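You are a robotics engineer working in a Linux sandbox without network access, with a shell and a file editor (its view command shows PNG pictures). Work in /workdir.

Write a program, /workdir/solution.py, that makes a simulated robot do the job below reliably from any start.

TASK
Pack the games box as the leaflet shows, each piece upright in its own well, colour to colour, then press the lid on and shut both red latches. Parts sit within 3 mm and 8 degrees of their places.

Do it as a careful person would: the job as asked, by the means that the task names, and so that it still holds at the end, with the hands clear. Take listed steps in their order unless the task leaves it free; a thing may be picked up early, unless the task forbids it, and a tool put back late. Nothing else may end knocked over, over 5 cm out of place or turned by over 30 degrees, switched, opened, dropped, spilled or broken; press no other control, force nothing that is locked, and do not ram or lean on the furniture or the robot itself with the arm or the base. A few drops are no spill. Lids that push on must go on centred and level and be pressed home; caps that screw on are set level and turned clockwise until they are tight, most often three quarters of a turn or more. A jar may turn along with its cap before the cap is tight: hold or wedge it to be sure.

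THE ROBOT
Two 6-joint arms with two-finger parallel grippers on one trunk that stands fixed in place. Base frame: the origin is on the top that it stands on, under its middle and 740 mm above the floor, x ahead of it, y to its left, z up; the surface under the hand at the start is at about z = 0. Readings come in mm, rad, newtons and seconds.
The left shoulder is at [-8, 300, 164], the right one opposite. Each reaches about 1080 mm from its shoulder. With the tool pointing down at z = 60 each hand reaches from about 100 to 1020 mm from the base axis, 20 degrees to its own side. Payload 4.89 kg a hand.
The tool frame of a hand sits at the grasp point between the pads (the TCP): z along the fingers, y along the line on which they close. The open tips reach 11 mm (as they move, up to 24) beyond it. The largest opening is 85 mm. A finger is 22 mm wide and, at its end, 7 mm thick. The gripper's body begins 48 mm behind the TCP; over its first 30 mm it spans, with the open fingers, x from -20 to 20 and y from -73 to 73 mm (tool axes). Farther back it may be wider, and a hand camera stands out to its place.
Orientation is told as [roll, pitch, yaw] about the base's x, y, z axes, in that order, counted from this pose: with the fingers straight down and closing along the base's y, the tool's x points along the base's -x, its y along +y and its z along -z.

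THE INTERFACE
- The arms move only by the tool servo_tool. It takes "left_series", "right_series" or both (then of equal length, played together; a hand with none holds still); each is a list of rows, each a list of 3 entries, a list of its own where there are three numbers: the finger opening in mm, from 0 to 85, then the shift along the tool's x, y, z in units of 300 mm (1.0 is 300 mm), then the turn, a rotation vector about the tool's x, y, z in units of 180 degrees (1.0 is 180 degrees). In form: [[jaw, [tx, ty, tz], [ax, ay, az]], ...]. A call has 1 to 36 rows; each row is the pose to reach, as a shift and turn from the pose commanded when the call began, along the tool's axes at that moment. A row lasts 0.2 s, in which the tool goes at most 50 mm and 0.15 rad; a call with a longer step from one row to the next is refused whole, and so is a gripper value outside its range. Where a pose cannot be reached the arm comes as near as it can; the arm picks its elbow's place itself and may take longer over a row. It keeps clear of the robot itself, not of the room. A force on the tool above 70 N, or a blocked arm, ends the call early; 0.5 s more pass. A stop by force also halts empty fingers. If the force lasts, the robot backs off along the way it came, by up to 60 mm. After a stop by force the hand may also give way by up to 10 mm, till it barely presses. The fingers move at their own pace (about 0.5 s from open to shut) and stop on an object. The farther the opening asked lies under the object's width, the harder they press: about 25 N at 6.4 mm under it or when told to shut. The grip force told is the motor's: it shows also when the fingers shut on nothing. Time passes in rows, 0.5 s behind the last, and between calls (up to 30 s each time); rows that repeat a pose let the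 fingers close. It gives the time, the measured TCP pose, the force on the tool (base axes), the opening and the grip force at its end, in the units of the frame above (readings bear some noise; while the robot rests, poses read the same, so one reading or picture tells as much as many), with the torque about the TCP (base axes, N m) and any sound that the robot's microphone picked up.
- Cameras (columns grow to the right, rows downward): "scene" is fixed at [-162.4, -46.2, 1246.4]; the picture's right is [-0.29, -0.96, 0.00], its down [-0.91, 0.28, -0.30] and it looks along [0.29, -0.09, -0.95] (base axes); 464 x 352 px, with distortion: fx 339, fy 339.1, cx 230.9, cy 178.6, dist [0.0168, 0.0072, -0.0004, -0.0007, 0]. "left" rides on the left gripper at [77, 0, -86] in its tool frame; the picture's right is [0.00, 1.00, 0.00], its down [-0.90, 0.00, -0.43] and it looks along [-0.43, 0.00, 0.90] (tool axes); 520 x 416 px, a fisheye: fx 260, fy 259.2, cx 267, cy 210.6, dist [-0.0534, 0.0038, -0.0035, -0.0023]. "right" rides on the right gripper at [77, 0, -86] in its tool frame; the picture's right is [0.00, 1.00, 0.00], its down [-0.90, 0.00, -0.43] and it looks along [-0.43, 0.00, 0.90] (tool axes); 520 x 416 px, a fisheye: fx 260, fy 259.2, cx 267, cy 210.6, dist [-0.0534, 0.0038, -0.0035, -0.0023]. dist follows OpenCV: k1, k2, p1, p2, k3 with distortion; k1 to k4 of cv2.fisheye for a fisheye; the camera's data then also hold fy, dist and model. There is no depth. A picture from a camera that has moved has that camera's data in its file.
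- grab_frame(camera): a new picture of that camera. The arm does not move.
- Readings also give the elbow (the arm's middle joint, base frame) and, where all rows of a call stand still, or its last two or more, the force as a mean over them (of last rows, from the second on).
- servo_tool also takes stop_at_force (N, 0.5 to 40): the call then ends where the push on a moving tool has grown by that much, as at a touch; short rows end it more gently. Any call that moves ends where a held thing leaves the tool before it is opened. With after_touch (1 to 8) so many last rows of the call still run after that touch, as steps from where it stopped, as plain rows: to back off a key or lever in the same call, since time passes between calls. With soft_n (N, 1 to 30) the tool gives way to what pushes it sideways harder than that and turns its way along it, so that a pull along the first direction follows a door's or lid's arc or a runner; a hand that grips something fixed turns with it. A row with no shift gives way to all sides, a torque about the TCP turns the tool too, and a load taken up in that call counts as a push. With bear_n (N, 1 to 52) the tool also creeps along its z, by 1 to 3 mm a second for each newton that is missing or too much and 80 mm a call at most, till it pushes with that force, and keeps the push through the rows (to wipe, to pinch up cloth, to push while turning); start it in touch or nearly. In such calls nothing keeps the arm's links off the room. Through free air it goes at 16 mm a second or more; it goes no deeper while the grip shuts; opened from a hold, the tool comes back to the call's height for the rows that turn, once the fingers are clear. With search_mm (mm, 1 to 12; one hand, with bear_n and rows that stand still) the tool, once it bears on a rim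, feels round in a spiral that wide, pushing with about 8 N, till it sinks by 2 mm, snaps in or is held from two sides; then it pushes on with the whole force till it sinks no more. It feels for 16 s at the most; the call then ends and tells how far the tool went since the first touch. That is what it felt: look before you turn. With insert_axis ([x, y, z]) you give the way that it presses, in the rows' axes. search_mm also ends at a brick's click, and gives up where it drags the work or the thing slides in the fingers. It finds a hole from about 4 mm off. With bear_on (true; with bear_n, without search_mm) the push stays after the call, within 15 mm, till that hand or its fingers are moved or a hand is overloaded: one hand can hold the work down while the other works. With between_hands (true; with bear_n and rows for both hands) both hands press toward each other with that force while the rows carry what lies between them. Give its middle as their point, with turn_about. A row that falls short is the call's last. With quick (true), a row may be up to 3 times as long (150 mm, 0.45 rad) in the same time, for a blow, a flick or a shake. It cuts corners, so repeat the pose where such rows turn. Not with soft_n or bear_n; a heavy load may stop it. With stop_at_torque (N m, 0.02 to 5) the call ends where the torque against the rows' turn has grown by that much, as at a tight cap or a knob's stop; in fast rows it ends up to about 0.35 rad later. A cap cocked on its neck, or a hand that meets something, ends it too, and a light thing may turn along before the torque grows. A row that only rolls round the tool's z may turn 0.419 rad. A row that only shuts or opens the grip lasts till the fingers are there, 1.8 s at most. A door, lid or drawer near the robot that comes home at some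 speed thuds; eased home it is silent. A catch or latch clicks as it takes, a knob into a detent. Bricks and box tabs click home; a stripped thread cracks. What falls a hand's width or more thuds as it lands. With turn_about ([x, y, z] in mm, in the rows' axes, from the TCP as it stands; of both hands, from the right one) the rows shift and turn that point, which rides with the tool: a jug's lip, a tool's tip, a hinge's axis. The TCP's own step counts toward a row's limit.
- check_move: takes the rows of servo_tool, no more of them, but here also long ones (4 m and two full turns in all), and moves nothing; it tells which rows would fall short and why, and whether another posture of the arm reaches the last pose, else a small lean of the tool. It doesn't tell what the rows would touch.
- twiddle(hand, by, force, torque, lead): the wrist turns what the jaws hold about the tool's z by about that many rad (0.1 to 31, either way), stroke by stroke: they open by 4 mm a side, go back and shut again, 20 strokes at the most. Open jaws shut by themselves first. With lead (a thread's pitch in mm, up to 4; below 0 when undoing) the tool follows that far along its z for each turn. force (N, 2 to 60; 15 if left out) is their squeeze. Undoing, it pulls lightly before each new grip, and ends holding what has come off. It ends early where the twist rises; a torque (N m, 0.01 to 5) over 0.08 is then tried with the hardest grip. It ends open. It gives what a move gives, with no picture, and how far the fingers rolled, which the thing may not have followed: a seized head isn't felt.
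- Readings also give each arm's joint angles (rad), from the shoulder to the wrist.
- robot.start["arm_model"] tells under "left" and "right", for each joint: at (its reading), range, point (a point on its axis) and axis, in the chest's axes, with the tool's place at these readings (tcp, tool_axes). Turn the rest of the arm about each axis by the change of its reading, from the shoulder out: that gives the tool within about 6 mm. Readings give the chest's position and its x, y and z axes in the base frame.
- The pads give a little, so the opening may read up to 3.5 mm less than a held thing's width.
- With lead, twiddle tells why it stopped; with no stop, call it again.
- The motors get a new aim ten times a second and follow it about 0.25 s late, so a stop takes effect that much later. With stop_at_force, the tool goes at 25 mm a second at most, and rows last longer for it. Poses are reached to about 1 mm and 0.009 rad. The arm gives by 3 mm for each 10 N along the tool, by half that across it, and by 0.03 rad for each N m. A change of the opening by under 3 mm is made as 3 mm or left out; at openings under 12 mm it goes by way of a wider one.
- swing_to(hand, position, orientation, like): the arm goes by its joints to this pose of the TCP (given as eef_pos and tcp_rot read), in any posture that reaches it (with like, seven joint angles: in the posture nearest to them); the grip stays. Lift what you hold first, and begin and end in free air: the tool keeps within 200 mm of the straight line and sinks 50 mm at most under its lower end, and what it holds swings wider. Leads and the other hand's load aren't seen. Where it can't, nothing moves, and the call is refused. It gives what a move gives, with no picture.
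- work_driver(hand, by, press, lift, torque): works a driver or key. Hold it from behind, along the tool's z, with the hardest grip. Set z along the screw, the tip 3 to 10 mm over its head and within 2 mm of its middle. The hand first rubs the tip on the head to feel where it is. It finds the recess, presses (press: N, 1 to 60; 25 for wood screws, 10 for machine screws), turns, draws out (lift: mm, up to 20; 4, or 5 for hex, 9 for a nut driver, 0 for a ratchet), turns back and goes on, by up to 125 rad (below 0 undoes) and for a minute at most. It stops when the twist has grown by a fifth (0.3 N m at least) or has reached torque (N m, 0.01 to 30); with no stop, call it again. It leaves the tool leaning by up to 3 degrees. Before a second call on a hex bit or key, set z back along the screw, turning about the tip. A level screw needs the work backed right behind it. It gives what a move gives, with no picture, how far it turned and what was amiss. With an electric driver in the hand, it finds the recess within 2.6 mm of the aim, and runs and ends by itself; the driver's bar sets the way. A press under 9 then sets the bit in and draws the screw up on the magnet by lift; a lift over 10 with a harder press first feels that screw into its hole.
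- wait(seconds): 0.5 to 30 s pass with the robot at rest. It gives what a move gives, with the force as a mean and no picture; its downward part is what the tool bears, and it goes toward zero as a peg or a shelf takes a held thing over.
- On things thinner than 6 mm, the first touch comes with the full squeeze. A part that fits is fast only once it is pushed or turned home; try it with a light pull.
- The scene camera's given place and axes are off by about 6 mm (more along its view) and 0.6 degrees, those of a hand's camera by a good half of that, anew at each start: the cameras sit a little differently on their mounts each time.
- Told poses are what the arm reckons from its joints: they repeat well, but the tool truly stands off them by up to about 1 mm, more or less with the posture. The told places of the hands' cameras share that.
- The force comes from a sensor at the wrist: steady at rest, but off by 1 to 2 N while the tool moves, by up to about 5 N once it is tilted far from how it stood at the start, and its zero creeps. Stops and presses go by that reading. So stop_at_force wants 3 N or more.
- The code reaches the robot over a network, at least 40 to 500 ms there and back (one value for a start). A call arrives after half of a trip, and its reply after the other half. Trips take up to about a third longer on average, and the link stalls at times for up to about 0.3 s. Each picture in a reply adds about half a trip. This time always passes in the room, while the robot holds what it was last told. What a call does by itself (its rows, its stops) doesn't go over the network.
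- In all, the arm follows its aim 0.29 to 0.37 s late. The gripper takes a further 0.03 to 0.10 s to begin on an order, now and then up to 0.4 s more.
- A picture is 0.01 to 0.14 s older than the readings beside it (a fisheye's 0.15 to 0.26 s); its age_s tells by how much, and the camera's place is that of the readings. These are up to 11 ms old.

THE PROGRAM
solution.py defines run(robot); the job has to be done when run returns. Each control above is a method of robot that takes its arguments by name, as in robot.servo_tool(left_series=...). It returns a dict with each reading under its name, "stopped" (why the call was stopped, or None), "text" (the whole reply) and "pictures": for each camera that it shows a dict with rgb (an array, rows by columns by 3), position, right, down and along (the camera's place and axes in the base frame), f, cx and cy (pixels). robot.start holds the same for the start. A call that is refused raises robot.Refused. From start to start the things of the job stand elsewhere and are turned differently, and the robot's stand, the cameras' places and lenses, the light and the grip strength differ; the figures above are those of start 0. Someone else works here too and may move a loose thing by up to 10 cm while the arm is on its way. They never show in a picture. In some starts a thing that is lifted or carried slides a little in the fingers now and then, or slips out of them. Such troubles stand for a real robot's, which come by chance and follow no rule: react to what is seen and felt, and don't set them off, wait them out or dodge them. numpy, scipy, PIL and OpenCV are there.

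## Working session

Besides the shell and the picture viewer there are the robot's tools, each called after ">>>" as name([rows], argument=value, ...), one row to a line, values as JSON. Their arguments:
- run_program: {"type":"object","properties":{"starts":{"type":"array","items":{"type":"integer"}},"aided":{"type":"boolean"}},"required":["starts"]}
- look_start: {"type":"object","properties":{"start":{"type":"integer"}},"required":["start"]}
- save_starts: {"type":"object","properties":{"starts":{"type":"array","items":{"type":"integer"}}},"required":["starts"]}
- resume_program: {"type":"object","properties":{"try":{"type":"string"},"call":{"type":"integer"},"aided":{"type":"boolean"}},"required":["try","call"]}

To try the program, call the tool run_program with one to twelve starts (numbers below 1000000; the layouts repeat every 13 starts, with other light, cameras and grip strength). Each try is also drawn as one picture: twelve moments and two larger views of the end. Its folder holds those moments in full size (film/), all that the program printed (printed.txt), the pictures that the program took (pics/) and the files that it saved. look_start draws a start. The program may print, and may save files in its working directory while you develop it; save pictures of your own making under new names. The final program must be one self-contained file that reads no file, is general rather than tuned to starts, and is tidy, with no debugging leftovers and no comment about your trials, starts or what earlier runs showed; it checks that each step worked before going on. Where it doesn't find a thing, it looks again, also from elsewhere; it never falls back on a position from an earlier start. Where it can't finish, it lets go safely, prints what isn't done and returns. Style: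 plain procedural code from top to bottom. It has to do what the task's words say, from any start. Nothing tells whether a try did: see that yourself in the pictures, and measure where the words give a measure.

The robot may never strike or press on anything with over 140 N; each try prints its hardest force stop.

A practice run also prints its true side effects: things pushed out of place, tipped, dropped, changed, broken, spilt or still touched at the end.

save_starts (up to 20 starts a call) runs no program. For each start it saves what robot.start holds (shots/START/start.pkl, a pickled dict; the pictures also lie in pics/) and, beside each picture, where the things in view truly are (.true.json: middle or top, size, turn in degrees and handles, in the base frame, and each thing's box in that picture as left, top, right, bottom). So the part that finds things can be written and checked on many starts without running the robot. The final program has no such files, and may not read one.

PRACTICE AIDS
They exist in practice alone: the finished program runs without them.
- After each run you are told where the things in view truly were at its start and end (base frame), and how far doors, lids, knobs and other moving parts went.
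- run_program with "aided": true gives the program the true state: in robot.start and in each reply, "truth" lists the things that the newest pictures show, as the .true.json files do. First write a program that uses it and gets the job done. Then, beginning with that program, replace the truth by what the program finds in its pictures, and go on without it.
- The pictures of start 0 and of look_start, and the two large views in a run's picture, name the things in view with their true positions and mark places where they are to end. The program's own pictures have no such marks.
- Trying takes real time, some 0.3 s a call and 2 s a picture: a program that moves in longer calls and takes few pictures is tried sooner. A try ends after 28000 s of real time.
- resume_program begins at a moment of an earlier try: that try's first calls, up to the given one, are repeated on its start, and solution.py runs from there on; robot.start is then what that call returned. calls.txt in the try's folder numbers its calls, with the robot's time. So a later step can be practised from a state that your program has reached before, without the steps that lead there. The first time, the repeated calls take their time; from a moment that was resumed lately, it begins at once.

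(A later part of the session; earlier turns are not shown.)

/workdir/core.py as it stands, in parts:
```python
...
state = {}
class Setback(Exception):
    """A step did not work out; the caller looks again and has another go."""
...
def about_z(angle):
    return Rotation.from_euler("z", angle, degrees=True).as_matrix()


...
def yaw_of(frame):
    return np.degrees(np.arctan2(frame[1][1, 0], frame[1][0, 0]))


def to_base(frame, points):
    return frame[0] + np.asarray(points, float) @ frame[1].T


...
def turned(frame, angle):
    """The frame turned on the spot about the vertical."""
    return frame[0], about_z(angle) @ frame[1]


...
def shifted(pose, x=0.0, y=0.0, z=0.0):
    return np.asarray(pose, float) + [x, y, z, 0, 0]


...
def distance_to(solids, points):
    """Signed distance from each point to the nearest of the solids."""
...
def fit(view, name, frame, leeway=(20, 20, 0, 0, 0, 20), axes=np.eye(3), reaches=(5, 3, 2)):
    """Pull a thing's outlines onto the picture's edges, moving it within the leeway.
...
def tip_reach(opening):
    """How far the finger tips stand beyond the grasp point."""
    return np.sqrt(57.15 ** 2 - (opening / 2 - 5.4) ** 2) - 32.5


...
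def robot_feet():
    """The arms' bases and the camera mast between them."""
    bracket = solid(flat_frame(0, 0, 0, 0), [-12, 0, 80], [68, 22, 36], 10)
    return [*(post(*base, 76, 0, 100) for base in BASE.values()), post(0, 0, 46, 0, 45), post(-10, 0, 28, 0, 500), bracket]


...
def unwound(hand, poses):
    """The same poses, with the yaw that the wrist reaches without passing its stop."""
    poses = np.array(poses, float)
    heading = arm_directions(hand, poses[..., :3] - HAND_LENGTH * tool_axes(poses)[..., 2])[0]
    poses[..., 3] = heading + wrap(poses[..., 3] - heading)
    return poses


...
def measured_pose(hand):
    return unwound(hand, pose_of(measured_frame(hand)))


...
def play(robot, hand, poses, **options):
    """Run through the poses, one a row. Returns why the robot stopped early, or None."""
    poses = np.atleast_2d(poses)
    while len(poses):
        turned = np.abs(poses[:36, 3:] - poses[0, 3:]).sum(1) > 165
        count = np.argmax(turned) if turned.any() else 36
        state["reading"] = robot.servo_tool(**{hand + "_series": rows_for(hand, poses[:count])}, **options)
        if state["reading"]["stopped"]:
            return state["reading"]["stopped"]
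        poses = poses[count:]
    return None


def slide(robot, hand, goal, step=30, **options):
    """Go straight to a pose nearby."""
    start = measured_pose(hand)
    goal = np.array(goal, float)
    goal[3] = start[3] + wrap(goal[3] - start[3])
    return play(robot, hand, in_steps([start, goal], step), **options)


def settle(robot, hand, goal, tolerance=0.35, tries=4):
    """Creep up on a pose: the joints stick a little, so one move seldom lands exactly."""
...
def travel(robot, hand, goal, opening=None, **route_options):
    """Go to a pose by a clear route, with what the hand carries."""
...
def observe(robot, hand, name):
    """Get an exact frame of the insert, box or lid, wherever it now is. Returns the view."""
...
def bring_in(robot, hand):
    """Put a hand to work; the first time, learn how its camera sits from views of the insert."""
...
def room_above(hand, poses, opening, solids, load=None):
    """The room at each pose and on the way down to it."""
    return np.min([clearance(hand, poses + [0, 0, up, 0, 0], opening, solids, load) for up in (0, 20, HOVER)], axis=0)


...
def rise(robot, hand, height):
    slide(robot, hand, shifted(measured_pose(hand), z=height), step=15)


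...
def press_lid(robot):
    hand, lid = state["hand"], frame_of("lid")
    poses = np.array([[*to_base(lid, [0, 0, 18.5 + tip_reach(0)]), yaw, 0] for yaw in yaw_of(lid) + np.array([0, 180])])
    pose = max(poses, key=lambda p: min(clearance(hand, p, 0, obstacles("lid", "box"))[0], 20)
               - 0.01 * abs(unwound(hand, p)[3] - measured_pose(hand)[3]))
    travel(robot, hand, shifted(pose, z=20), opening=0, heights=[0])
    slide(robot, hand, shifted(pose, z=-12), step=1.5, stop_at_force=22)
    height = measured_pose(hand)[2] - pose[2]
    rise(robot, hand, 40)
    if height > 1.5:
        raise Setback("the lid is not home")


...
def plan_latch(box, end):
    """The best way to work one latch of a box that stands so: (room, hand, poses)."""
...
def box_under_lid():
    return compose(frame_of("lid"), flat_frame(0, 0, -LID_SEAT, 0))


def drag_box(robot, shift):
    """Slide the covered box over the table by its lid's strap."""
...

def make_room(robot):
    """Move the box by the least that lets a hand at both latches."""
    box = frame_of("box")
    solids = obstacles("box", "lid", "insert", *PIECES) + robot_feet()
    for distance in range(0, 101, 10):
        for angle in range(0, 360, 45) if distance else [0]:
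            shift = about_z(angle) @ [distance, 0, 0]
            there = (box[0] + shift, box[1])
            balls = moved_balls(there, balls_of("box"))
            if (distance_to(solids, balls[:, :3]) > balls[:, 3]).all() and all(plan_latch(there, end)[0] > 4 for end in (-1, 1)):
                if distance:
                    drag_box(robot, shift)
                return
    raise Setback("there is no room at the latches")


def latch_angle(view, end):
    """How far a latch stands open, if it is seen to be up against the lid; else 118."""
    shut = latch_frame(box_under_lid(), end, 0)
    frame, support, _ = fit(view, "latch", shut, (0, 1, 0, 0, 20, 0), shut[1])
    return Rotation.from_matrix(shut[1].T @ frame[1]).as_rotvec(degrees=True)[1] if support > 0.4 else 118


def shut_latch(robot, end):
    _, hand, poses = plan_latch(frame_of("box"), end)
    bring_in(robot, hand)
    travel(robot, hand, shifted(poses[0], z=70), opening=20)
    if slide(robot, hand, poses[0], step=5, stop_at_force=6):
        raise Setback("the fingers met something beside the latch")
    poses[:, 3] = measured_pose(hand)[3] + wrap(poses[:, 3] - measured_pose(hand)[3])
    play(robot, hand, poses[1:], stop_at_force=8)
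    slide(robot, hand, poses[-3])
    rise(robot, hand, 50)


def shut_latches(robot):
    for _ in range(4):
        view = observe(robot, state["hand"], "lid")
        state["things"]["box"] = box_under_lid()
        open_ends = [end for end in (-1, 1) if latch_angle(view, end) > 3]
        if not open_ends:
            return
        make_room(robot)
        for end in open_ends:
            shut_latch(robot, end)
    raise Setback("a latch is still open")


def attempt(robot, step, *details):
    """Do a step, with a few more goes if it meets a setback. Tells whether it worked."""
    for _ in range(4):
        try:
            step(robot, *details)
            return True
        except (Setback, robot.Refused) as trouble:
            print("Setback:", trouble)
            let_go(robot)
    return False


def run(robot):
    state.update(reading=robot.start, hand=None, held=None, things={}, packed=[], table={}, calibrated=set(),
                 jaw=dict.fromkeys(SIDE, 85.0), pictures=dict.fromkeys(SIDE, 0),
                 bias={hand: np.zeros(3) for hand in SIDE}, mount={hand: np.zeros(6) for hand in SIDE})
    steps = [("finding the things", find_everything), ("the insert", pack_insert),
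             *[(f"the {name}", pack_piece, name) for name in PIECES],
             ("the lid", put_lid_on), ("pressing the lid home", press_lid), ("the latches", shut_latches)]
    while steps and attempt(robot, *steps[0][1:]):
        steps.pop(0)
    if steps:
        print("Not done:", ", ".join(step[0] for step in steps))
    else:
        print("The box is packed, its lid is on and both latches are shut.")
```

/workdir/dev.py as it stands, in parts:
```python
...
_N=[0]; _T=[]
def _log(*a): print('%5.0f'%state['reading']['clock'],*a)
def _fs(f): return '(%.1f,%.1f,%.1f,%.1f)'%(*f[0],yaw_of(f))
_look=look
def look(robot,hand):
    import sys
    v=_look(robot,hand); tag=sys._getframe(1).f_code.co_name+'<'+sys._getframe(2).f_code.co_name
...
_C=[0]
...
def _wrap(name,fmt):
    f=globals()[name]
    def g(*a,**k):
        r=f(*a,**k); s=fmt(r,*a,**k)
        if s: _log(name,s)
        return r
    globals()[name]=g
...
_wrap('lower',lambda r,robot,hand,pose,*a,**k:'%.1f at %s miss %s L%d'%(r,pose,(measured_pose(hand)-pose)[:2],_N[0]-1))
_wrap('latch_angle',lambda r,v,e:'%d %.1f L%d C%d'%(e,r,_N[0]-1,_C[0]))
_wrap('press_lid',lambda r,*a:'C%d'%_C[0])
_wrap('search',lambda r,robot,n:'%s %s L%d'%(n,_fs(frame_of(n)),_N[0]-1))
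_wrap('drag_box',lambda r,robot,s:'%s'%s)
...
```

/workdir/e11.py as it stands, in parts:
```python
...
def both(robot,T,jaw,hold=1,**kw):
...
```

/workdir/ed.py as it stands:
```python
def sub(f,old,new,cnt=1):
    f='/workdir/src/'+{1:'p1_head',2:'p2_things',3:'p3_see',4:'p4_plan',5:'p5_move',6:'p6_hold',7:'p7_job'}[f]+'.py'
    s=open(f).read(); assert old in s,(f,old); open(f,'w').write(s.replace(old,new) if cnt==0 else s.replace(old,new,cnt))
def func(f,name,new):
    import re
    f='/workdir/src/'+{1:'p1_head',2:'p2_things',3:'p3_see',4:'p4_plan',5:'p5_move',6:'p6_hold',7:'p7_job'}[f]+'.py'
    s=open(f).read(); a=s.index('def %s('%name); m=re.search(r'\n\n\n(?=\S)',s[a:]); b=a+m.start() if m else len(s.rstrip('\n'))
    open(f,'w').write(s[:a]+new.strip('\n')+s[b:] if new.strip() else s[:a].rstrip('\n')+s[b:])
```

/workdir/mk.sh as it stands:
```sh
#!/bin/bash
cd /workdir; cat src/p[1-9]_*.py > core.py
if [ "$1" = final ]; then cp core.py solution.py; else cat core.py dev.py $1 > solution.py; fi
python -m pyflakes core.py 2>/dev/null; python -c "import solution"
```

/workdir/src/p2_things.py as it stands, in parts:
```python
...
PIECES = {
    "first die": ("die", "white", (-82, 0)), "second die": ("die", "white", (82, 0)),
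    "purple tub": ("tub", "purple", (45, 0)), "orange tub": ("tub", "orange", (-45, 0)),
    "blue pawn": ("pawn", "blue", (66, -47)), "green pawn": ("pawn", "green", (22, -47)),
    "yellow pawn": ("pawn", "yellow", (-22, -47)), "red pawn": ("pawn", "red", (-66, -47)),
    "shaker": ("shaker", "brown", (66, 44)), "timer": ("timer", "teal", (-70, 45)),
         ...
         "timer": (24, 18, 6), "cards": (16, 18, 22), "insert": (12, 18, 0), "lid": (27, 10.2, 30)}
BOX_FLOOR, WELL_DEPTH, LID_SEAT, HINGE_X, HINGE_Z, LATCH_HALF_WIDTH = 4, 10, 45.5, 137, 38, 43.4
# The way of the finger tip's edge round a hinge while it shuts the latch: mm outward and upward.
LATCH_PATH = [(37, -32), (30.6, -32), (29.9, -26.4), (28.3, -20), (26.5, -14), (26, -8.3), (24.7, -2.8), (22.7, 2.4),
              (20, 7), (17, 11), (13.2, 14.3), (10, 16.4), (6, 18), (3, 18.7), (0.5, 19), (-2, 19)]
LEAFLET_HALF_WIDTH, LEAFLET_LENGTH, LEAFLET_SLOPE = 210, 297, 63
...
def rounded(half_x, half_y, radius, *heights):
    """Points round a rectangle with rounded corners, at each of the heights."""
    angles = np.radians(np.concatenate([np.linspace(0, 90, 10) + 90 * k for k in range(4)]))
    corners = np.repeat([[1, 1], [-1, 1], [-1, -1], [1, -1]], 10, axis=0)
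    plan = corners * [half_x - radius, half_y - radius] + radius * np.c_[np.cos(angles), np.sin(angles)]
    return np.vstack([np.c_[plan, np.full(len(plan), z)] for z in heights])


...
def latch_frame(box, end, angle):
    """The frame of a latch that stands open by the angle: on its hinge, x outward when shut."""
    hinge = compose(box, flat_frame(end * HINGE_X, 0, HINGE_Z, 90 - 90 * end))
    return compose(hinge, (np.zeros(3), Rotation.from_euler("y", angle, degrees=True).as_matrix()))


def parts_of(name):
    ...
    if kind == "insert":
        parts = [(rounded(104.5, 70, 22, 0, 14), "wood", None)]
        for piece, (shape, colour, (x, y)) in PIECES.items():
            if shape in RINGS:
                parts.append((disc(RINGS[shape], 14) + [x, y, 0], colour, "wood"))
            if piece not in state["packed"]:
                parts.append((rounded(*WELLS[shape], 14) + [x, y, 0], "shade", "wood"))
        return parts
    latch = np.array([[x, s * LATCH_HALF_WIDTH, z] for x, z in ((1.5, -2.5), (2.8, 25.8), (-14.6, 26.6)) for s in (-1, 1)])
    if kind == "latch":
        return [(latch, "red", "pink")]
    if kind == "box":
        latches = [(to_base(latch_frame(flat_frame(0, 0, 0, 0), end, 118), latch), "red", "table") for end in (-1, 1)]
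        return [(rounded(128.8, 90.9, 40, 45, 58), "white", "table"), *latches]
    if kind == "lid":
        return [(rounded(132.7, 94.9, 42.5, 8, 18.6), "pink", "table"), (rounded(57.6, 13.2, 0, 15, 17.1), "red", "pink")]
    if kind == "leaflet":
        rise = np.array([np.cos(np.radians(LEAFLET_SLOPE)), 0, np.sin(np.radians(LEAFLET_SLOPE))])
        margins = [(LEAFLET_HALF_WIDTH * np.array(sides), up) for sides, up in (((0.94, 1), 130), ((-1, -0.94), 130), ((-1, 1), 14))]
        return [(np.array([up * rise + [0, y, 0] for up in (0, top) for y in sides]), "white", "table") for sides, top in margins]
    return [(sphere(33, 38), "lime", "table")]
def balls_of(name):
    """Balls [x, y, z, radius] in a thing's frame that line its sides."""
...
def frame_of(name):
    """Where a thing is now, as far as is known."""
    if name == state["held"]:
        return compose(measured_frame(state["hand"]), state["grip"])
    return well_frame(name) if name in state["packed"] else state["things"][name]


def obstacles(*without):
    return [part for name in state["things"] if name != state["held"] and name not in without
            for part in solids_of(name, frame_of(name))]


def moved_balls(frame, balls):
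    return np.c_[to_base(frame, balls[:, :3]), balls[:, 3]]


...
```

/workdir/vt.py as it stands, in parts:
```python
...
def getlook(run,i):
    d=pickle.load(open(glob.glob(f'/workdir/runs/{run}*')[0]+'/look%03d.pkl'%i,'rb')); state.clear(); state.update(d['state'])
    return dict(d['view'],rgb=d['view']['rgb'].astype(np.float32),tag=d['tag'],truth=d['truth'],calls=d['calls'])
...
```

View /workdir/v/a.png

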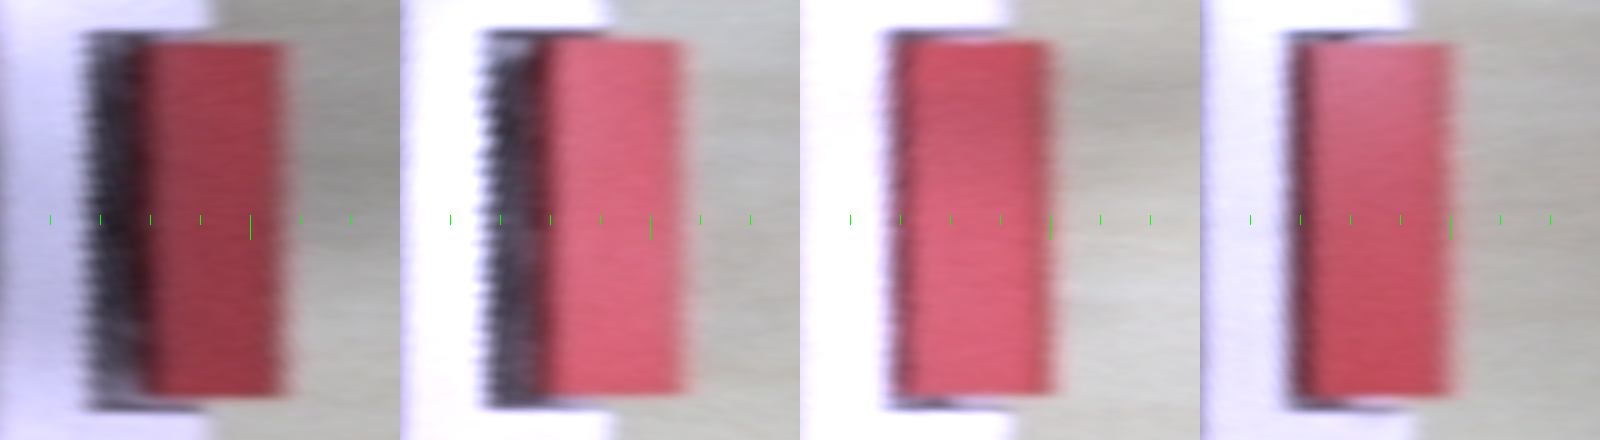

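```bash
cd /workdir && python - <<'E'
from ed import *
sub(2,'''    if kind == "latch":
        return [(latch, "red", "pink")]
    if kind == "box":
''','''    if kind == "box":
''')
sub(2,'''    latch = np.array([[x, s * LATCH_HALF_WIDTH, z] for x, z in ((1.5, -2.5), (2.8, 25.8), (-14.6, 26.6)) for s in (-1, 1)])
    if kind == "box":
''','''    if kind == "hook":
        return [(rounded(7.3, 44.2, 0, HOOK_HEIGHT) - [7, 0, 0], "red", "pink")]
    if kind == "box":
        latch = [[x, s * LATCH_HALF_WIDTH, z] for x, z in ((1.5, -2.5), (2.8, 25.8), (-14.6, 26.6)) for s in (-1, 1)]
''')
sub(2,'''BOX_FLOOR, WELL_DEPTH, LID_SEAT, HINGE_X, HINGE_Z, LATCH_HALF_WIDTH = 4, 10, 45.5, 137, 38, 43.4''','''BOX_FLOOR, WELL_DEPTH, LID_SEAT, STRAP_HEIGHT = 4, 10, 45.5, 18.5
HINGE_X, HINGE_Z, LATCH_HALF_WIDTH, HOOK_HEIGHT, LATCH_OPEN = 137, 38, 43.4, 26.3, 118''')
sub(2,'end, 118)','end, LATCH_OPEN)')
sub(2,'''(6, 18), (3, 18.7), (0.5, 19), (-2, 19)]''','''(6, 18), (2.5, 18.7)]''')
sub(7,'18.5 + tip_reach(0)','STRAP_HEIGHT + tip_reach(0)')
func(7,'make_room','''
def make_room(robot, end):
    """Move the box by the least that lets a hand at a latch, and if possible at both."""
    box = frame_of("box")
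    solids = obstacles("box", "lid", "insert", *PIECES) + robot_feet()
    shifts = [about_z(angle) @ [distance, 0, 0] for distance in range(10, 81, 10) for angle in range(0, 360, 45)]
    for ends in ((-1, 1), [end]):
        for shift in shifts:
            there = (box[0] + shift, box[1])
            balls = moved_balls(there, balls_of("box"))
            if (distance_to(solids, balls[:, :3]) > balls[:, 3]).all() and all(plan_latch(there, e)[0] > 7 for e in ends):
                drag_box(robot, shift)
                return
    raise Setback("there is no room at the latches")
''')
func(7,'latch_angle','''
def latch_angle(view, end):
    """How far a latch stands open, going by its hook if that shows over the lid."""
    shut = latch_frame(frame_of("box"), end, 0)
    frame, support, _ = fit(view, "hook", latch_frame(frame_of("box"), end, 5), (0, 1, 0, 0, 20, 0), shut[1])
    return Rotation.from_matrix(shut[1].T @ frame[1]).as_rotvec(degrees=True)[1] if support > 0.5 else LATCH_OPEN
''')
func(7,'shut_latch','''
def raise_latch(robot, hand, poses):
    bring_in(robot, hand)
    travel(robot, hand, shifted(poses[0], z=70), opening=20)
    if slide(robot, hand, poses[0], step=5, stop_at_force=6):
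        raise Setback("the fingers met something beside the latch")
    play(robot, hand, poses[1:], stop_at_force=8)
    slide(robot, hand, poses[-2])
    rise(robot, hand, 25)


def snap_latch(robot, end):
    """Bear on a raised latch's hook and roll it over its catch; a level push would only shove the box."""
    hand, hinge = state["hand"], latch_frame(frame_of("box"), end, 0)
    pose = roomiest(hand, to_base(hinge, [-0.5, 0, HOOK_HEIGHT + 5 + tip_reach(0)]), yaw_of(hinge))
    travel(robot, hand, shifted(pose, z=15), opening=0, heights=[0, 150])
    settle(robot, hand, pose)
    play(robot, hand, [shifted(pose, *(-inward * hinge[1][:, 0])) for inward in [0] * 6 + [1, 2, 3, 4, 5, 5.5, 5.5]], bear_n=8)
    rise(robot, hand, 30)
''')
func(7,'shut_latches','''
def shut_latches(robot):
    for _ in range(8):
        view = observe(robot, state["hand"], "lid")
        state["things"]["box"] = box_under_lid()
        angle, end = max((latch_angle(view, end), end) for end in (-1, 1))
        if angle < 3.5:
            return
        if angle > 14:
            room, hand, poses = plan_latch(frame_of("box"), end)
            if room < 4:
                make_room(robot, end)
                continue
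            raise_latch(robot, hand, poses)
        snap_latch(robot, end)
    raise Setback("a latch is still open")


def return_box(robot):
    """Slide the box back if it had to be moved for its latches."""
    for _ in range(3):
        shift = (state["box_home"][0] - frame_of("box")[0]) * [1, 1, 0]
        if np.linalg.norm(shift) < 20:
            return
        drag_box(robot, shift)
        shut_latches(robot)
    raise Setback("the box is not back in its place")
''')
func(7,'press_lid','''
def roomiest(hand, place, yaw):
    """The better of the two opposite poses for pressing on the covered box with shut fingers."""
    poses = np.array([[*place, yaw + turn, 0] for turn in (0, 180)])
    room = room_above(hand, poses, 0, obstacles("lid", "box", "insert", *PIECES))
    return poses[np.argmax(np.minimum(room, 20) - 0.01 * np.abs(unwound(hand, poses)[:, 3] - measured_pose(hand)[3]))]


def press_lid(robot):
    hand, lid = state["hand"], frame_of("lid")
    pose = roomiest(hand, to_base(lid, [0, 0, STRAP_HEIGHT + tip_reach(0)]), yaw_of(lid))
    travel(robot, hand, shifted(pose, z=20), opening=0, heights=[0, 150])
    slide(robot, hand, shifted(pose, z=-12), step=1.5, stop_at_force=22)
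    height = measured_pose(hand)[2] - pose[2]
    rise(robot, hand, 40)
    if height > 1.5:
        raise Setback("the lid is not home")
    state["box_home"] = frame_of("box")
''')
sub(7,'("the latches", shut_latches)]','("the latches", shut_latches),\n             ("sliding the box back", return_box)]')
sub(5,'''        turned = np.abs(poses[:36, 3:] - poses[0, 3:]).sum(1) > 165
        count = np.argmax(turned) if turned.any() else 36
''','''        too_far = np.abs(poses[:36, 3:] - poses[0, 3:]).sum(1) > 165
        count = np.argmax(too_far) if too_far.any() else 36
''')
s=open('dev.py').read()
s=s.replace("def _log(*a): print('%5.0f'%state['reading']['clock'],*a)","""def _log(*a):
    with open('log.txt','a') as f: _print('%5.0f'%state['reading']['clock'],*a,file=f)
_print=print
def print(*a):
    _print(*a); _log(*a,'L%d C%d'%(_N[0]-1,_C[0]))""").replace("print('      ","_log('      ")
s=s.replace("_wrap('press_lid',lambda r,*a:'C%d'%_C[0])","_wrap('press_lid',lambda r,*a:'C%d'%_C[0])\n_wrap('snap_latch',lambda r,robot,e:'%d C%d'%(e,_C[0]))")
open('dev.py','w').write(s)
E
cat > t13.py <<'E'
from vt import *
for r,i in (('023',56),('024',0),('024',1)):
    v=getlook(r,i); f,s,e=fit(v,'lid',frame_of('lid')); state['things']['lid']=f; state['things']['box']=box_under_lid(); print(s,[latch_angle(v,e) for e in (-1,1)],[fit(v,"hook", latch_frame(frame_of("box"), e, 5), (0, 1, 0, 0, 20, 0), latch_frame(frame_of("box"), e, 0)[1])[1] for e in (-1,1)])
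E
python t13.py; ./mk.sh
```

```text
0.9912739965095986 [118, 118] [np.float64(0.42718446601941745), np.float64(0.42718446601941745)]
0.8347978910369068 [np.float64(6.142268700163587), np.float64(5.544730090533683)] [np.float64(1.0), np.float64(0.9711538461538461)]
0.8421052631578947 [np.float64(-1.4332987908588026), np.float64(-1.2337274027550045)] [np.float64(1.0), np.float64(1.0)]
```

```bash
cd /workdir && sed -i 's/HOOK_HEIGHT) - \[7, 0, 0\]/HOOK_HEIGHT) - [7.7, 0, 0]/' src/p2_things.py && sed -i 's/if support > 0.5 else LATCH_OPEN/if support > 0.7 else LATCH_OPEN/' src/p7_job.py && python t13.py && ./mk.sh
```

```text
0.9912739965095986 [118, 118] [0.0, 0.0]
0.8347978910369068 [np.float64(7.358942729000035), np.float64(6.634521612238579)] [np.float64(1.0), np.float64(0.9711538461538461)]
0.8421052631578947 [np.float64(-0.20802389071912694), np.float64(0.00976281987154738)] [np.float64(1.0), np.float64(1.0)]
```

>>> run_program(starts=[13,14,15,16,18,19,20,21], aided=true)

```text
start 13: the program ran to its end; ended at 703 s after 364 calls; force stops 0; side effects: none; picture: runs/025_start13/film.png
truly, at the start (base frame, mm): games box middle [200.0, 97.0, 29.0], turned 108.0 degrees; wooden insert middle [491.0, -269.0, 19.0], turned -37.0 degrees; pawn middle [209.0, -344.0, 20.0], turned -93.0 degrees; pawn middle [236.0, -115.0, 20.0], turned -90.0 degrees; pawn middle [246.0, -205.0, 20.0], turned 142.0 degrees; pawn middle [411.0, 100.0, 20.0], turned -169.0 degrees; die middle [40.0, -155.0, 11.0], turned 27.0 degrees; counter tub middle [179.0, -178.0, 17.0], turned -19.0 degrees; die middle [225.0, -390.0, 11.0], turned -116.0 degrees; counter tub middle [164.0, -329.0, 17.0], turned -20.0 degrees; sand timer middle [363.0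, -37.0, 21.0], turned 81.0 degrees; card pack middle [427.0, -19.0, 21.0], turned 151.0 degrees; dice shaker middle [225.0, -286.0, 20.0], turned -5.0 degrees; games box lid middle [313.0, 409.0, 10.0], turned -172.0 degrees; cedar block middle [385.0, -770.0, 9.0], turned 98.0 degrees; linen box lid middle [190.0, -712.0, 10.0], turned -180.0 degrees
truly, at the end (base frame, mm): games box lid middle [199.0, 98.0, 55.0], turned -73.0 degrees; games box left latch middle [239.0, -31.0, 54.0], turned to -0.0 degrees (shut 0.0, open 120.0); games box right latch middle [159.0, 226.0, 54.0], turned to -0.0 degrees (shut 0.0, open 120.0); games box leaflet middle [582.0, 119.0, 133.0], turned -90.0 degrees
truly, parts that move: games box left latch turns from 0 (shut) to 120 (open) degrees: 118.1 at the start, -0 to 119.4 on the way, -0 at the end; games box right latch turns from 0 (shut) to 120 (open) degrees: 118.1 at the start, -0 to 119.3 on the way, -0 at the end
The box is packed, its lid is on and both latches are shut.
cpu 54 looks 57 calls 364

start 14: the program ran to its end; ended at 260 s after 134 calls; force stops 0; side effects: none; picture: runs/025_start14/film.png
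truly, at the start (base frame, mm): games box middle [225.0, 89.0, 29.0], turned 9.0 degrees; wooden insert middle [533.0, -212.0, 19.0], turned -177.0 degrees; pawn middle [140.0, -202.0, 20.0], turned -179.0 degrees; pawn middle [451.0, -35.0, 20.0], turned 92.0 degrees; pawn middle [72.0, -239.0, 20.0], turned -100.0 degrees; pawn middle [339.0, -105.0, 20.0], turned 18.0 degrees; die middle [89.0, -295.0, 11.0], turned -67.0 degrees; counter tub middle [429.0, 24.0, 17.0], turned -95.0 degrees; die middle [234.0, -136.0, 11.0], turned -82.0 degrees; counter tub middle [159.0, -134.0, 17.0], turned 87.0 degrees; sand timer middle [389.0, 279.0, 21.0], turned -170.0 degrees; card pack middle [157.0, -259.0, 21.0], turned -57.0 degrees; dice shaker middle [295.0, -203.0, 20.0], turned 99.0 degrees; games box lid middle [312.0, 436.0, 10.0], turned -177.0 degrees; games box leaflet middle [586.0, 175.0, 133.0], turned -90.0 degrees; games box right latch middle [375.0, 113.0, 32.0], turned to 118.1 degrees (shut 0.0, open 120.0)
truly, at the end (base frame, mm): games box middle [225.0, 89.0, 29.0], turned 9.0 degrees; wooden insert middle [225.0, 89.0, 23.0], turned 9.0 degrees; pawn middle [140.0, -202.0, 20.0], turned -179.0 degrees; pawn middle [451.0, -35.0, 20.0], turned 92.0 degrees; pawn middle [72.0, -239.0, 20.0], turned -100.0 degrees; pawn middle [339.0, -105.0, 20.0], turned 18.0 degrees; die middle [89.0, -295.0, 11.0], turned -67.0 degrees; counter tub middle [429.0, 24.0, 17.0], turned -95.0 degrees; die middle [143.0, 77.0, 19.0], turned 9.0 degrees; counter tub middle [159.0, -134.0, 17.0], turned 87.0 degrees; sand timer middle [389.0, 279.0, 21.0], turned -170.0 degrees; card pack middle [157.0, -259.0, 21.0], turned -57.0 degrees; dice shaker middle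 [295.0, -203.0, 20.0], turned 99.0 degrees; games box lid middle [312.0, 436.0, 10.0], turned -177.0 degrees; tennis ball middle [284.0, -339.0, 38.0], turned 124.0 degrees; ball dish middle [284.0, -339.0, 15.0], turned -56.0 degrees
truly, parts that move: games box right latch turns from 0 (shut) to 120 (open) degrees: 118.1 at the start, 118.1 to 118.2 on the way, 118.2 at the end; games box left latch turns from 0 (shut) to 120 (open) degrees: 118.1 at the start, 118.1 to 118.2 on the way, 118.2 at the end
Setback: the left hand did not arrive: None
Setback: the fingers missed the second die
Setback: the fingers missed the second die
Setback: the fingers missed the second die
Not done: the second die, the purple tub, the orange tub, the blue pawn, the green pawn, the yellow pawn, the red pawn, the shaker, the timer, the cards, the lid, pressing the lid home, the latches, sliding the box back
cpu 40 looks 25 calls 134

start 15: the program ran to its end; ended at 611 s after 295 calls; force stops 0; side effects: none; picture: runs/025_start15/film.png
truly, at the start (base frame, mm): games box middle [255.0, 159.0, 29.0], turned -90.0 degrees; wooden insert middle [559.0, -199.0, 19.0], turned -20.0 degrees; pawn middle [242.0, -110.0, 20.0], turned 28.0 degrees; pawn middle [235.0, -184.0, 20.0], turned -176.0 degrees; pawn middle [53.0, 63.0, 20.0], turned -41.0 degrees; die middle [392.0, 204.0, 11.0], turned -165.0 degrees; counter tub middle [188.0, -71.0, 17.0], turned 175.0 degrees; counter tub middle [389.0, -19.0, 17.0], turned 164.0 degrees; sand timer middle [176.0, -10.0, 21.0], turned 120.0 degrees; card pack middle [407.0, 96.0, 21.0], turned 16.0 degrees; games box lid middle [292.0, 464.0, 10.0], turned -178.0 degrees; games box leaflet middle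 [580.0, 139.0, 133.0], turned -88.0 degrees; games box left latch middle [256.0, 312.0, 32.0], turned to 118.0 degrees (shut 0.0, open 120.0); games box right latch middle [255.0, 7.0, 32.0], turned to 118.0 degrees (shut 0.0, open 120.0)
truly, at the end (base frame, mm): games box middle [255.0, 159.0, 29.0], turned -90.0 degrees; wooden insert middle [256.0, 159.0, 23.0], turned -90.0 degrees; pawn middle [242.0, -110.0, 20.0], turned 28.0 degrees; pawn middle [15.0, -169.0, 9.0], turned 80.0 degrees; pawn middle [209.0, 137.0, 28.0], turned 165.0 degrees; pawn middle [209.0, 93.0, 28.0], turned -86.0 degrees; die middle [257.0, 242.0, 19.0], turned -90.0 degrees; counter tub middle [256.0, 203.0, 25.0], turned -6.0 degrees; die middle [256.0, 77.0, 19.0], turned 90.0 degrees; counter tub middle [256.0, 114.0, 25.0], turned 164.0 degrees; sand timer middle [176.0, -10.0, 21.0], turned 120.0 degrees; card pack middle [407.0, 96.0, 21.0], turned 16.0 degrees; dice shaker middle [36.0, -81.0, 20.0], turned 31.0 degrees; games box lid middle [292.0, 464.0, 10.0], turned -178.0 degrees; games box right latch middle [255.0, 7.0, 32.0], turned to 118.3 degrees (shut 0.0, open 120.0); tennis ball middle [361.0, -414.0, 38.0], turned 82.0 degrees
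truly, parts that move: games box left latch turns from 0 (shut) to 120 (open) degrees: 118 at the start, 118 to 118.3 on the way, 118.3 at the end; games box right latch turns from 0 (shut) to 120 (open) degrees: 118 at the start, 118 to 118.3 on the way, 118.3 at the end
Setback: the left hand did not arrive: stopped in row 4 (left hand): the held thing left the tool; the commanded pose is now the measured one
Setback: the yellow pawn does not stay in one place
Setback: the yellow pawn does not stay in one place
Setback: the yellow pawn does not stay in one place
Not done: the yellow pawn, the red pawn, the shaker, the timer, the cards, the lid, pressing the lid home, the latches, sliding the box back
cpu 60 looks 66 calls 295

start 16: the program ran to its end; ended at 1557 s after 803 calls; force stops 0; side effects: none; picture: runs/025_start16/film.png
truly, at the start (base frame, mm): games box middle [251.0, 45.0, 29.0], turned -92.0 degrees; wooden insert middle [517.0, -343.0, 19.0], turned -164.0 degrees; pawn middle [141.0, -142.0, 20.0], turned 140.0 degrees; pawn middle [202.0, -305.0, 20.0], turned 121.0 degrees; pawn middle [397.0, -71.0, 20.0], turned 19.0 degrees; pawn middle [-11.0, -267.0, 20.0], turned -51.0 degrees; die middle [365.0, -145.0, 11.0], turned -154.0 degrees; counter tub middle [28.0, -109.0, 17.0], turned 3.0 degrees; die middle [264.0, -389.0, 11.0], turned 4.0 degrees; counter tub middle [33.0, -182.0, 17.0], turned -155.0 degrees; sand timer middle [242.0, -195.0, 21.0], turned -179.0 degrees; card pack middle [204.0, -400.0, 21.0], turned -84.0 degrees; dice shaker middle [292.0, -209.0, 20.0], turned 100.0 degrees; games box lid middle [298.0, 349.0, 10.0], turned 180.0 degrees; games box leaflet middle [571.0, 98.0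, 133.0], turned -90.0 degrees; tennis ball middle [304.0, -488.0, 38.0], turned 62.0 degrees
truly, at the end (base frame, mm): games box lid middle [249.0, -97.0, 55.0], turned 85.0 degrees; games box left latch middle [262.0, 37.0, 54.0], turned to -0.0 degrees (shut 0.0, open 120.0); games box right latch middle [236.0, -230.0, 54.0], turned to -0.0 degrees (shut 0.0, open 120.0); games box leaflet middle [571.0, 98.0, 133.0], turned -90.0 degrees
truly, parts that move: games box right latch turns from 0 (shut) to 120 (open) degrees: 118 at the start, -0 to 118.6 on the way, -0 at the end; games box left latch turns from 0 (shut) to 120 (open) degrees: 118 at the start, -0 to 118.8 on the way, -0 at the end
Setback: a latch is still open
Setback: a latch is still open
Setback: a latch is still open
Setback: a latch is still open
Not done: the latches, sliding the box back
cpu 64 looks 94 calls 803

start 18: the program ran to its end; ended at 862 s after 406 calls; force stops 0; side effects: none; picture: runs/025_start18/film.png
truly, at the start (base frame, mm): games box middle [263.0, 161.0, 29.0], turned -91.0 degrees; wooden insert middle [542.0, -217.0, 19.0], turned -99.0 degrees; pawn middle [445.0, 114.0, 20.0], turned 15.0 degrees; die middle [363.0, -180.0, 11.0], turned 128.0 degrees; counter tub middle [393.0, 145.0, 17.0], turned 40.0 degrees; die middle [142.0, -37.0, 11.0], turned -133.0 degrees; counter tub middle [257.0, -183.0, 17.0], turned 174.0 degrees; sand timer middle [-31.0, -221.0, 21.0], turned -63.0 degrees; card pack middle [287.0, -23.0, 21.0], turned 9.0 degrees; dice shaker middle [369.0, -83.0, 20.0], turned -144.0 degrees; games box lid middle [306.0, 465.0, 10.0], turned -179.0 degrees; games box leaflet middle [581.0,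 150.0, 133.0], turned -89.0 degrees; tennis ball middle [343.0, -380.0, 38.0], turned 57.0 degrees; ball dish middle [343.0, -380.0, 15.0], turned -123.0 degrees; games box right latch middle [259.0, 8.0, 32.0], turned to 118.0 degrees (shut 0.0, open 120.0); games box left latch middle [267.0, 313.0, 32.0], turned to 118.0 degrees (shut 0.0, open 120.0)
truly, at the end (base frame, mm): games box lid middle [264.0, 167.0, 55.0], turned 90.0 degrees; games box left latch middle [266.0, 301.0, 54.0], turned to -0.0 degrees (shut 0.0, open 120.0); games box right latch middle [262.0, 33.0, 54.0], turned to -0.0 degrees (shut 0.0, open 120.0); games box leaflet middle [581.0, 150.0, 133.0], turned -89.0 degrees
truly, parts that move: games box right latch turns from 0 (shut) to 120 (open) degrees: 118 at the start, -0 to 118.6 on the way, -0 at the end; games box left latch turns from 0 (shut) to 120 (open) degrees: 118 at the start, -0 to 119 on the way, -0 at the end
The box is packed, its lid is on and both latches are shut.
cpu 54 looks 64 calls 406

start 19: the program ran to its end; ended at 721 s after 446 calls; force stops 0; side effects: games box/cap is still touched; picture: runs/025_start19/film.png
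truly, at the start (base frame, mm): games box middle [303.0, 182.0, 29.0], turned -180.0 degrees; wooden insert middle [535.0, -228.0, 19.0], turned 143.0 degrees; pawn middle [284.0, -120.0, 20.0], turned -81.0 degrees; pawn middle [55.0, -105.0, 20.0], turned 114.0 degrees; pawn middle [141.0, -142.0, 20.0], turned 30.0 degrees; pawn middle [207.0, 3.0, 20.0], turned -179.0 degrees; die middle [365.0, -219.0, 11.0], turned -48.0 degrees; die middle [180.0, -253.0, 11.0], turned 141.0 degrees; counter tub middle [66.0, -197.0, 17.0], turned -39.0 degrees; sand timer middle [382.0, 5.0, 21.0], turned 35.0 degrees; card pack middle [208.0, -115.0, 21.0], turned 108.0 degrees; dice shaker middle [292.0, -14.0, 20.0], turned -59.0 degrees; games box lid middle [281.0, 408.0, 10.0], turned -179.0 degrees; games box leaflet middle [549.0, 158.0, 133.0], turned -91.0 degrees; games box left latch middle [456.0, 182.0, 33.0], turned to 117.8 degrees (shut 0.0, open 120.0); tennis ball middle [299.0, -393.0, 38.0], turned 78.0 degrees
truly, at the end (base frame, mm): games box middle [294.0, 172.0, 29.0], turned 177.0 degrees; wooden insert middle [295.0, 173.0, 23.0], turned 177.0 degrees; pawn middle [364.0, 216.0, 28.0], turned -99.0 degrees; pawn middle [319.0, 218.0, 28.0], turned 51.0 degrees; pawn middle [276.0, 221.0, 28.0], turned 11.0 degrees; pawn middle [231.0, 224.0, 28.0], turned -42.0 degrees; die middle [377.0, 169.0, 19.0], turned 176.0 degrees; counter tub middle [340.0, 171.0, 25.0], turned -86.0 degrees; die middle [213.0, 178.0, 19.0], turned -94.0 degrees; counter tub middle [249.0, 176.0, 25.0], turned -57.0 degrees; sand timer middle [362.0, 124.0, 28.0], turned 152.0 degrees; card pack middle [296.0, 128.0, 29.0], turned 177.0 degrees; dice shaker middle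 [226.0, 133.0, 28.0], turned 117.0 degrees; games box lid middle [279.0, 409.0, 45.0], turned -180.0 degrees; games box left latch middle [446.0, 163.0, 32.0], turned to 118.1 degrees (shut 0.0, open 120.0); fan rotor middle [355.0, 655.0, 7.0], turned -90.0 degrees
truly, parts that move: games box left latch turns from 0 (shut) to 120 (open) degrees: 117.8 at the start, 117.7 to 118.1 on the way, 118.1 at the end; games box right latch turns from 0 (shut) to 120 (open) degrees: 118.1 at the start, 118.1 to 119.1 on the way, 119.1 at the end
Setback: the lid does not go down onto the box
Setback: the lid does not stay in one place
Setback: the lid does not stay in one place
Setback: the lid does not stay in one place
Not done: the lid, pressing the lid home, the latches, sliding the box back
cpu 65 looks 87 calls 446

start 20: the program ran to its end; ended at 655 s after 357 calls; force stops 0; side effects: none; picture: runs/025_start20/film.png
truly, at the start (base frame, mm): games box middle [304.0, 222.0, 29.0], turned 170.0 degrees; wooden insert middle [485.0, -189.0, 19.0], turned -165.0 degrees; pawn middle [232.0, 81.0, 20.0], turned 66.0 degrees; pawn middle [334.0, -40.0, 20.0], turned -95.0 degrees; pawn middle [236.0, -250.0, 20.0], turned -57.0 degrees; pawn middle [231.0, -201.0, 20.0], turned -97.0 degrees; die middle [211.0, -103.0, 11.0], turned -19.0 degrees; counter tub middle [272.0, -32.0, 17.0], turned 86.0 degrees; die middle [297.0, -213.0, 11.0], turned 96.0 degrees; counter tub middle [379.0, -15.0, 17.0], turned -129.0 degrees; sand timer middle [195.0, 7.0, 21.0], turned 71.0 degrees; card pack middle [332.0, -128.0, 21.0], turned -81.0 degrees; dice shaker middle [162.0, -235.0, 20.0], turned 94.0 degrees; games box lid middle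 [317.0, 462.0, 10.0], turned 176.0 degrees; games box leaflet middle [578.0, 172.0, 133.0], turned -90.0 degrees; games box left latch middle [454.0, 196.0, 32.0], turned to 118.1 degrees (shut 0.0, open 120.0)
truly, at the end (base frame, mm): games box middle [304.0, 222.0, 29.0], turned 170.0 degrees; wooden insert middle [303.0, 222.0, 23.0], turned 170.0 degrees; pawn middle [375.0, 256.0, 28.0], turned 57.0 degrees; pawn middle [332.0, 264.0, 28.0], turned -150.0 degrees; pawn middle [289.0, 271.0, 28.0], turned -7.0 degrees; pawn middle [245.0, 279.0, 28.0], turned 44.0 degrees; die middle [383.0, 207.0, 19.0], turned 80.0 degrees; counter tub middle [348.0, 214.0, 25.0], turned -89.0 degrees; die middle [222.0, 236.0, 19.0], turned -100.0 degrees; counter tub middle [258.0, 229.0, 25.0], turned -125.0 degrees; sand timer middle [364.0, 165.0, 29.0], turned 166.0 degrees; card pack middle [298.0, 177.0, 29.0], turned -10.0 degrees; dice shaker middle [230.0, 189.0, 28.0], turned -66.0 degrees; games box lid middle [317.0, 460.0, 10.0], turned 176.0 degrees; games box right latch middle [154.0, 249.0, 32.0], turned to 119.0 degrees (shut 0.0, open 120.0); games box left latch middle [454.0, 195.0, 32.0], turned to 119.0 degrees (shut 0.0, open 120.0)
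truly, parts that move: games box left latch turns from 0 (shut) to 120 (open) degrees: 118.1 at the start, 118.1 to 119 on the way, 119 at the end; games box right latch turns from 0 (shut) to 120 (open) degrees: 118.1 at the start, 118.1 to 119 on the way, 119 at the end
Setback: the first die does not go into its well
Setback: the lid is no longer held properly
Setback: no room to take the lid
Setback: no room to take the lid
Setback: no room to take the lid
Not done: the lid, pressing the lid home, the latches, sliding the box back
cpu 62 looks 57 calls 357

start 21: the program ran to its end; ended at 661 s after 296 calls; force stops 0; side effects: none; picture: runs/025_start21/film.png
truly, at the start (base frame, mm): games box middle [318.0, -19.0, 29.0], turned 0.0 degrees; wooden insert middle [493.0, -254.0, 19.0], turned 80.0 degrees; pawn middle [197.0, -323.0, 20.0], turned 89.0 degrees; pawn middle [49.0, -235.0, 20.0], turned 158.0 degrees; pawn middle [198.0, -395.0, 20.0], turned -41.0 degrees; pawn middle [94.0, -107.0, 20.0], turned -116.0 degrees; die middle [145.0, -28.0, 11.0], turned 93.0 degrees; counter tub middle [262.0, -248.0, 17.0], turned 163.0 degrees; die middle [198.0, -149.0, 11.0], turned -68.0 degrees; counter tub middle [304.0, -329.0, 17.0], turned -53.0 degrees; sand timer middle [213.0, 109.0, 21.0], turned -3.0 degrees; card pack middle [188.0, -198.0, 21.0], turned -10.0 degrees; dice shaker middle [31.0, -90.0, 20.0], turned 129.0 degrees; games box lid middle [299.0, 368.0, 10.0], turned -174.0 degrees; games box right latch middle [470.0, -19.0, 32.0], turned to 118.1 degrees (shut 0.0, open 120.0); games box leaflet middle [569.0, 100.0, 133.0], turned -90.0 degrees
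truly, at the end (base frame, mm): games box middle [318.0, -19.0, 29.0], turned 0.0 degrees; wooden insert middle [318.0, -20.0, 23.0], turned 0.0 degrees; pawn middle [197.0, -323.0, 20.0], turned 89.0 degrees; pawn middle [49.0, -235.0, 20.0], turned 158.0 degrees; pawn middle [198.0, -395.0, 20.0], turned -41.0 degrees; pawn middle [94.0, -107.0, 20.0], turned -116.0 degrees; die middle [145.0, -28.0, 11.0], turned 93.0 degrees; counter tub middle [262.0, -248.0, 17.0], turned 163.0 degrees; die middle [198.0, -149.0, 11.0], turned -68.0 degrees; counter tub middle [304.0, -329.0, 17.0], turned -53.0 degrees; sand timer middle [213.0, 109.0, 21.0], turned -3.0 degrees; card pack middle [188.0, -198.0, 21.0], turned -10.0 degrees; dice shaker middle [31.0, -90.0, 20.0], turned 129.0 degrees; games box lid middle [299.0, 368.0, 10.0], turned -174.0 degrees; games box left latch middle [165.0, -19.0, 32.0], turned to 118.2 degrees (shut 0.0, open 120.0); games box right latch middle [470.0, -19.0, 32.0], turned to 118.2 degrees (shut 0.0, open 120.0)
truly, parts that move: games box right latch turns from 0 (shut) to 120 (open) degrees: 118.1 at the start, 118.1 to 118.2 on the way, 118.2 at the end; games box left latch turns from 0 (shut) to 120 (open) degrees: 118.1 at the start, 118.1 to 118.2 on the way, 118.2 at the end
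Setback: the first die does not stay in one place
Setback: the first die does not stay in one place
Setback: the first die does not stay in one place
Setback: the first die does not stay in one place
Not done: the first die, the second die, the purple tub, the orange tub, the blue pawn, the green pawn, the yellow pawn, the red pawn, the shaker, the timer, the cards, the lid, pressing the lid home, the latches, sliding the box back
cpu 75 looks 77 calls 296
```

```bash
cd /workdir && for s in 14 21; do echo == $s; cut -c1-170 runs/025_start$s/log.txt | sed -n '2,22p'; done; echo == 15; tail -22 runs/025_start15/log.txt | cut -c1-150
```

```text
== 14
   88 mount_from [ 0.6 -2.   5.1] [0.31, 0.21, -0.23] q0.90
  106 take insert right [ 533.4 -212.4   43.1    3.2   -0.1] w11.9 dx0.2 L11 C43
  123 lower 0.2 at [ 225.3   88.9   46.7 -170.8   -0. ] miss [-0.1  0.4] L12
  143 take first die right [ 234.1 -135.9   36.7   98.3    0. ] w22.1 dx-0.0 L14 C63
  156 lower -0.1 at [ 144.1   76.8   44.7 -171.1    0. ] miss [-0.1  0.4] L15
  197 mount_from [ 0.3 -3.6 10.9] [0.03, 0.17, -0.32] q0.80
  204 Setback: the left hand did not arrive: None L20 C90
  225 Setback: the fingers missed the second die L22 C106
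  241 Setback: the fingers missed the second die L23 C119
  257 Setback: the fingers missed the second die L24 C132
  260 Not done: the second die, the purple tub, the orange tub, the blue pawn, the green pawn, the yellow pawn, the red pawn, the shaker, the timer, the cards, the lid, p
  260 cpu 40 looks 25 calls 134 L24 C134
== 21
   90 mount_from [ 1.9 -0.7  3.3] [-0.15, -0.13, 0.61] q0.87
  108 take insert right [ 493.3 -254.6   42.6   80.2    0.4] w12.0 dx-0.2 L11 C44
  125 lower 0.1 at [318.3 -20.9  46.4   0.1   0.5] miss [ 0.1 -0.3] L12
  168 search first die (144.7,-28.4,0.0,1.3) L19
  192 search first die (141.8,-28.6,0.0,1.6) L22
  218 search first die (141.6,-28.5,0.0,-0.0) L25
  243 search first die (141.5,-28.7,0.0,1.0) L28
  268 search first die (141.5,-28.7,0.0,1.3) L31
  268 Setback: the first die does not stay in one place L31 C123
  297 search first die (141.6,-28.8,0.0,1.0) L34
  322 search first die (141.5,-28.5,0.0,1.6) L37
  348 search first die (141.5,-28.6,0.0,1.5) L40
  373 search first die (141.8,-28.5,0.0,1.4) L43
  398 search first die (141.4,-28.7,0.0,0.3) L46
  398 Setback: the first die does not stay in one place L46 C180
  426 search first die (141.7,-28.9,0.0,0.7) L49
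  452 search first die (141.6,-28.9,0.0,2.0) L52
  477 search first die (141.6,-28.8,0.0,1.5) L55
  502 search first die (141.7,-28.6,0.0,0.9) L58
  527 search first die (141.3,-28.6,0.0,1.3) L61
  527 Setback: the first die does not stay in one place L61 C237
== 15
  429       stopped stopped in row 4 (left hand): the held thing left the tool; the commanded pose is now the measured one call 194
  431 Setback: the left hand did not arrive: stopped in row 4 (left hand): the held thing left the tool; the commanded pose is now the measured one L3
  447 search yellow pawn (25.8,-172.4,0.0,0.0) L37
  476 search yellow pawn (27.3,-171.7,0.0,0.0) L39
  485 search yellow pawn (27.6,-172.0,0.0,0.0) L41
  494 search yellow pawn (27.4,-171.6,0.0,0.0) L43
  504 search yellow pawn (27.0,-171.7,0.0,0.0) L45
  504 Setback: the yellow pawn does not stay in one place L45 C229
  518 search yellow pawn (26.8,-171.9,0.0,0.0) L47
  528 search yellow pawn (27.6,-171.9,0.0,0.0) L49
  537 search yellow pawn (27.5,-172.0,0.0,0.0) L51
  546 search yellow pawn (27.6,-171.9,0.0,0.0) L53
  556 search yellow pawn (27.1,-171.9,0.0,0.0) L55
  556 Setback: the yellow pawn does not stay in one place L55 C261
  569 search yellow pawn (27.3,-171.9,0.0,0.0) L57
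  578 search yellow pawn (27.2,-171.5,0.0,0.0) L59
  588 search yellow pawn (27.4,-171.9,0.0,0.0) L61
  598 search yellow pawn (27.2,-171.8,0.0,0.0) L63
  607 search yellow pawn (27.0,-171.8,0.0,0.0) L65
  607 Setback: the yellow pawn does not stay in one place L65 C293
  611 Not done: the yellow pawn, the red pawn, the shaker, the timer, the cards, the lid, pressing the lid home, the latches, sliding the box back L65
  611 cpu 60 looks 66 calls 295 L65 C295
```

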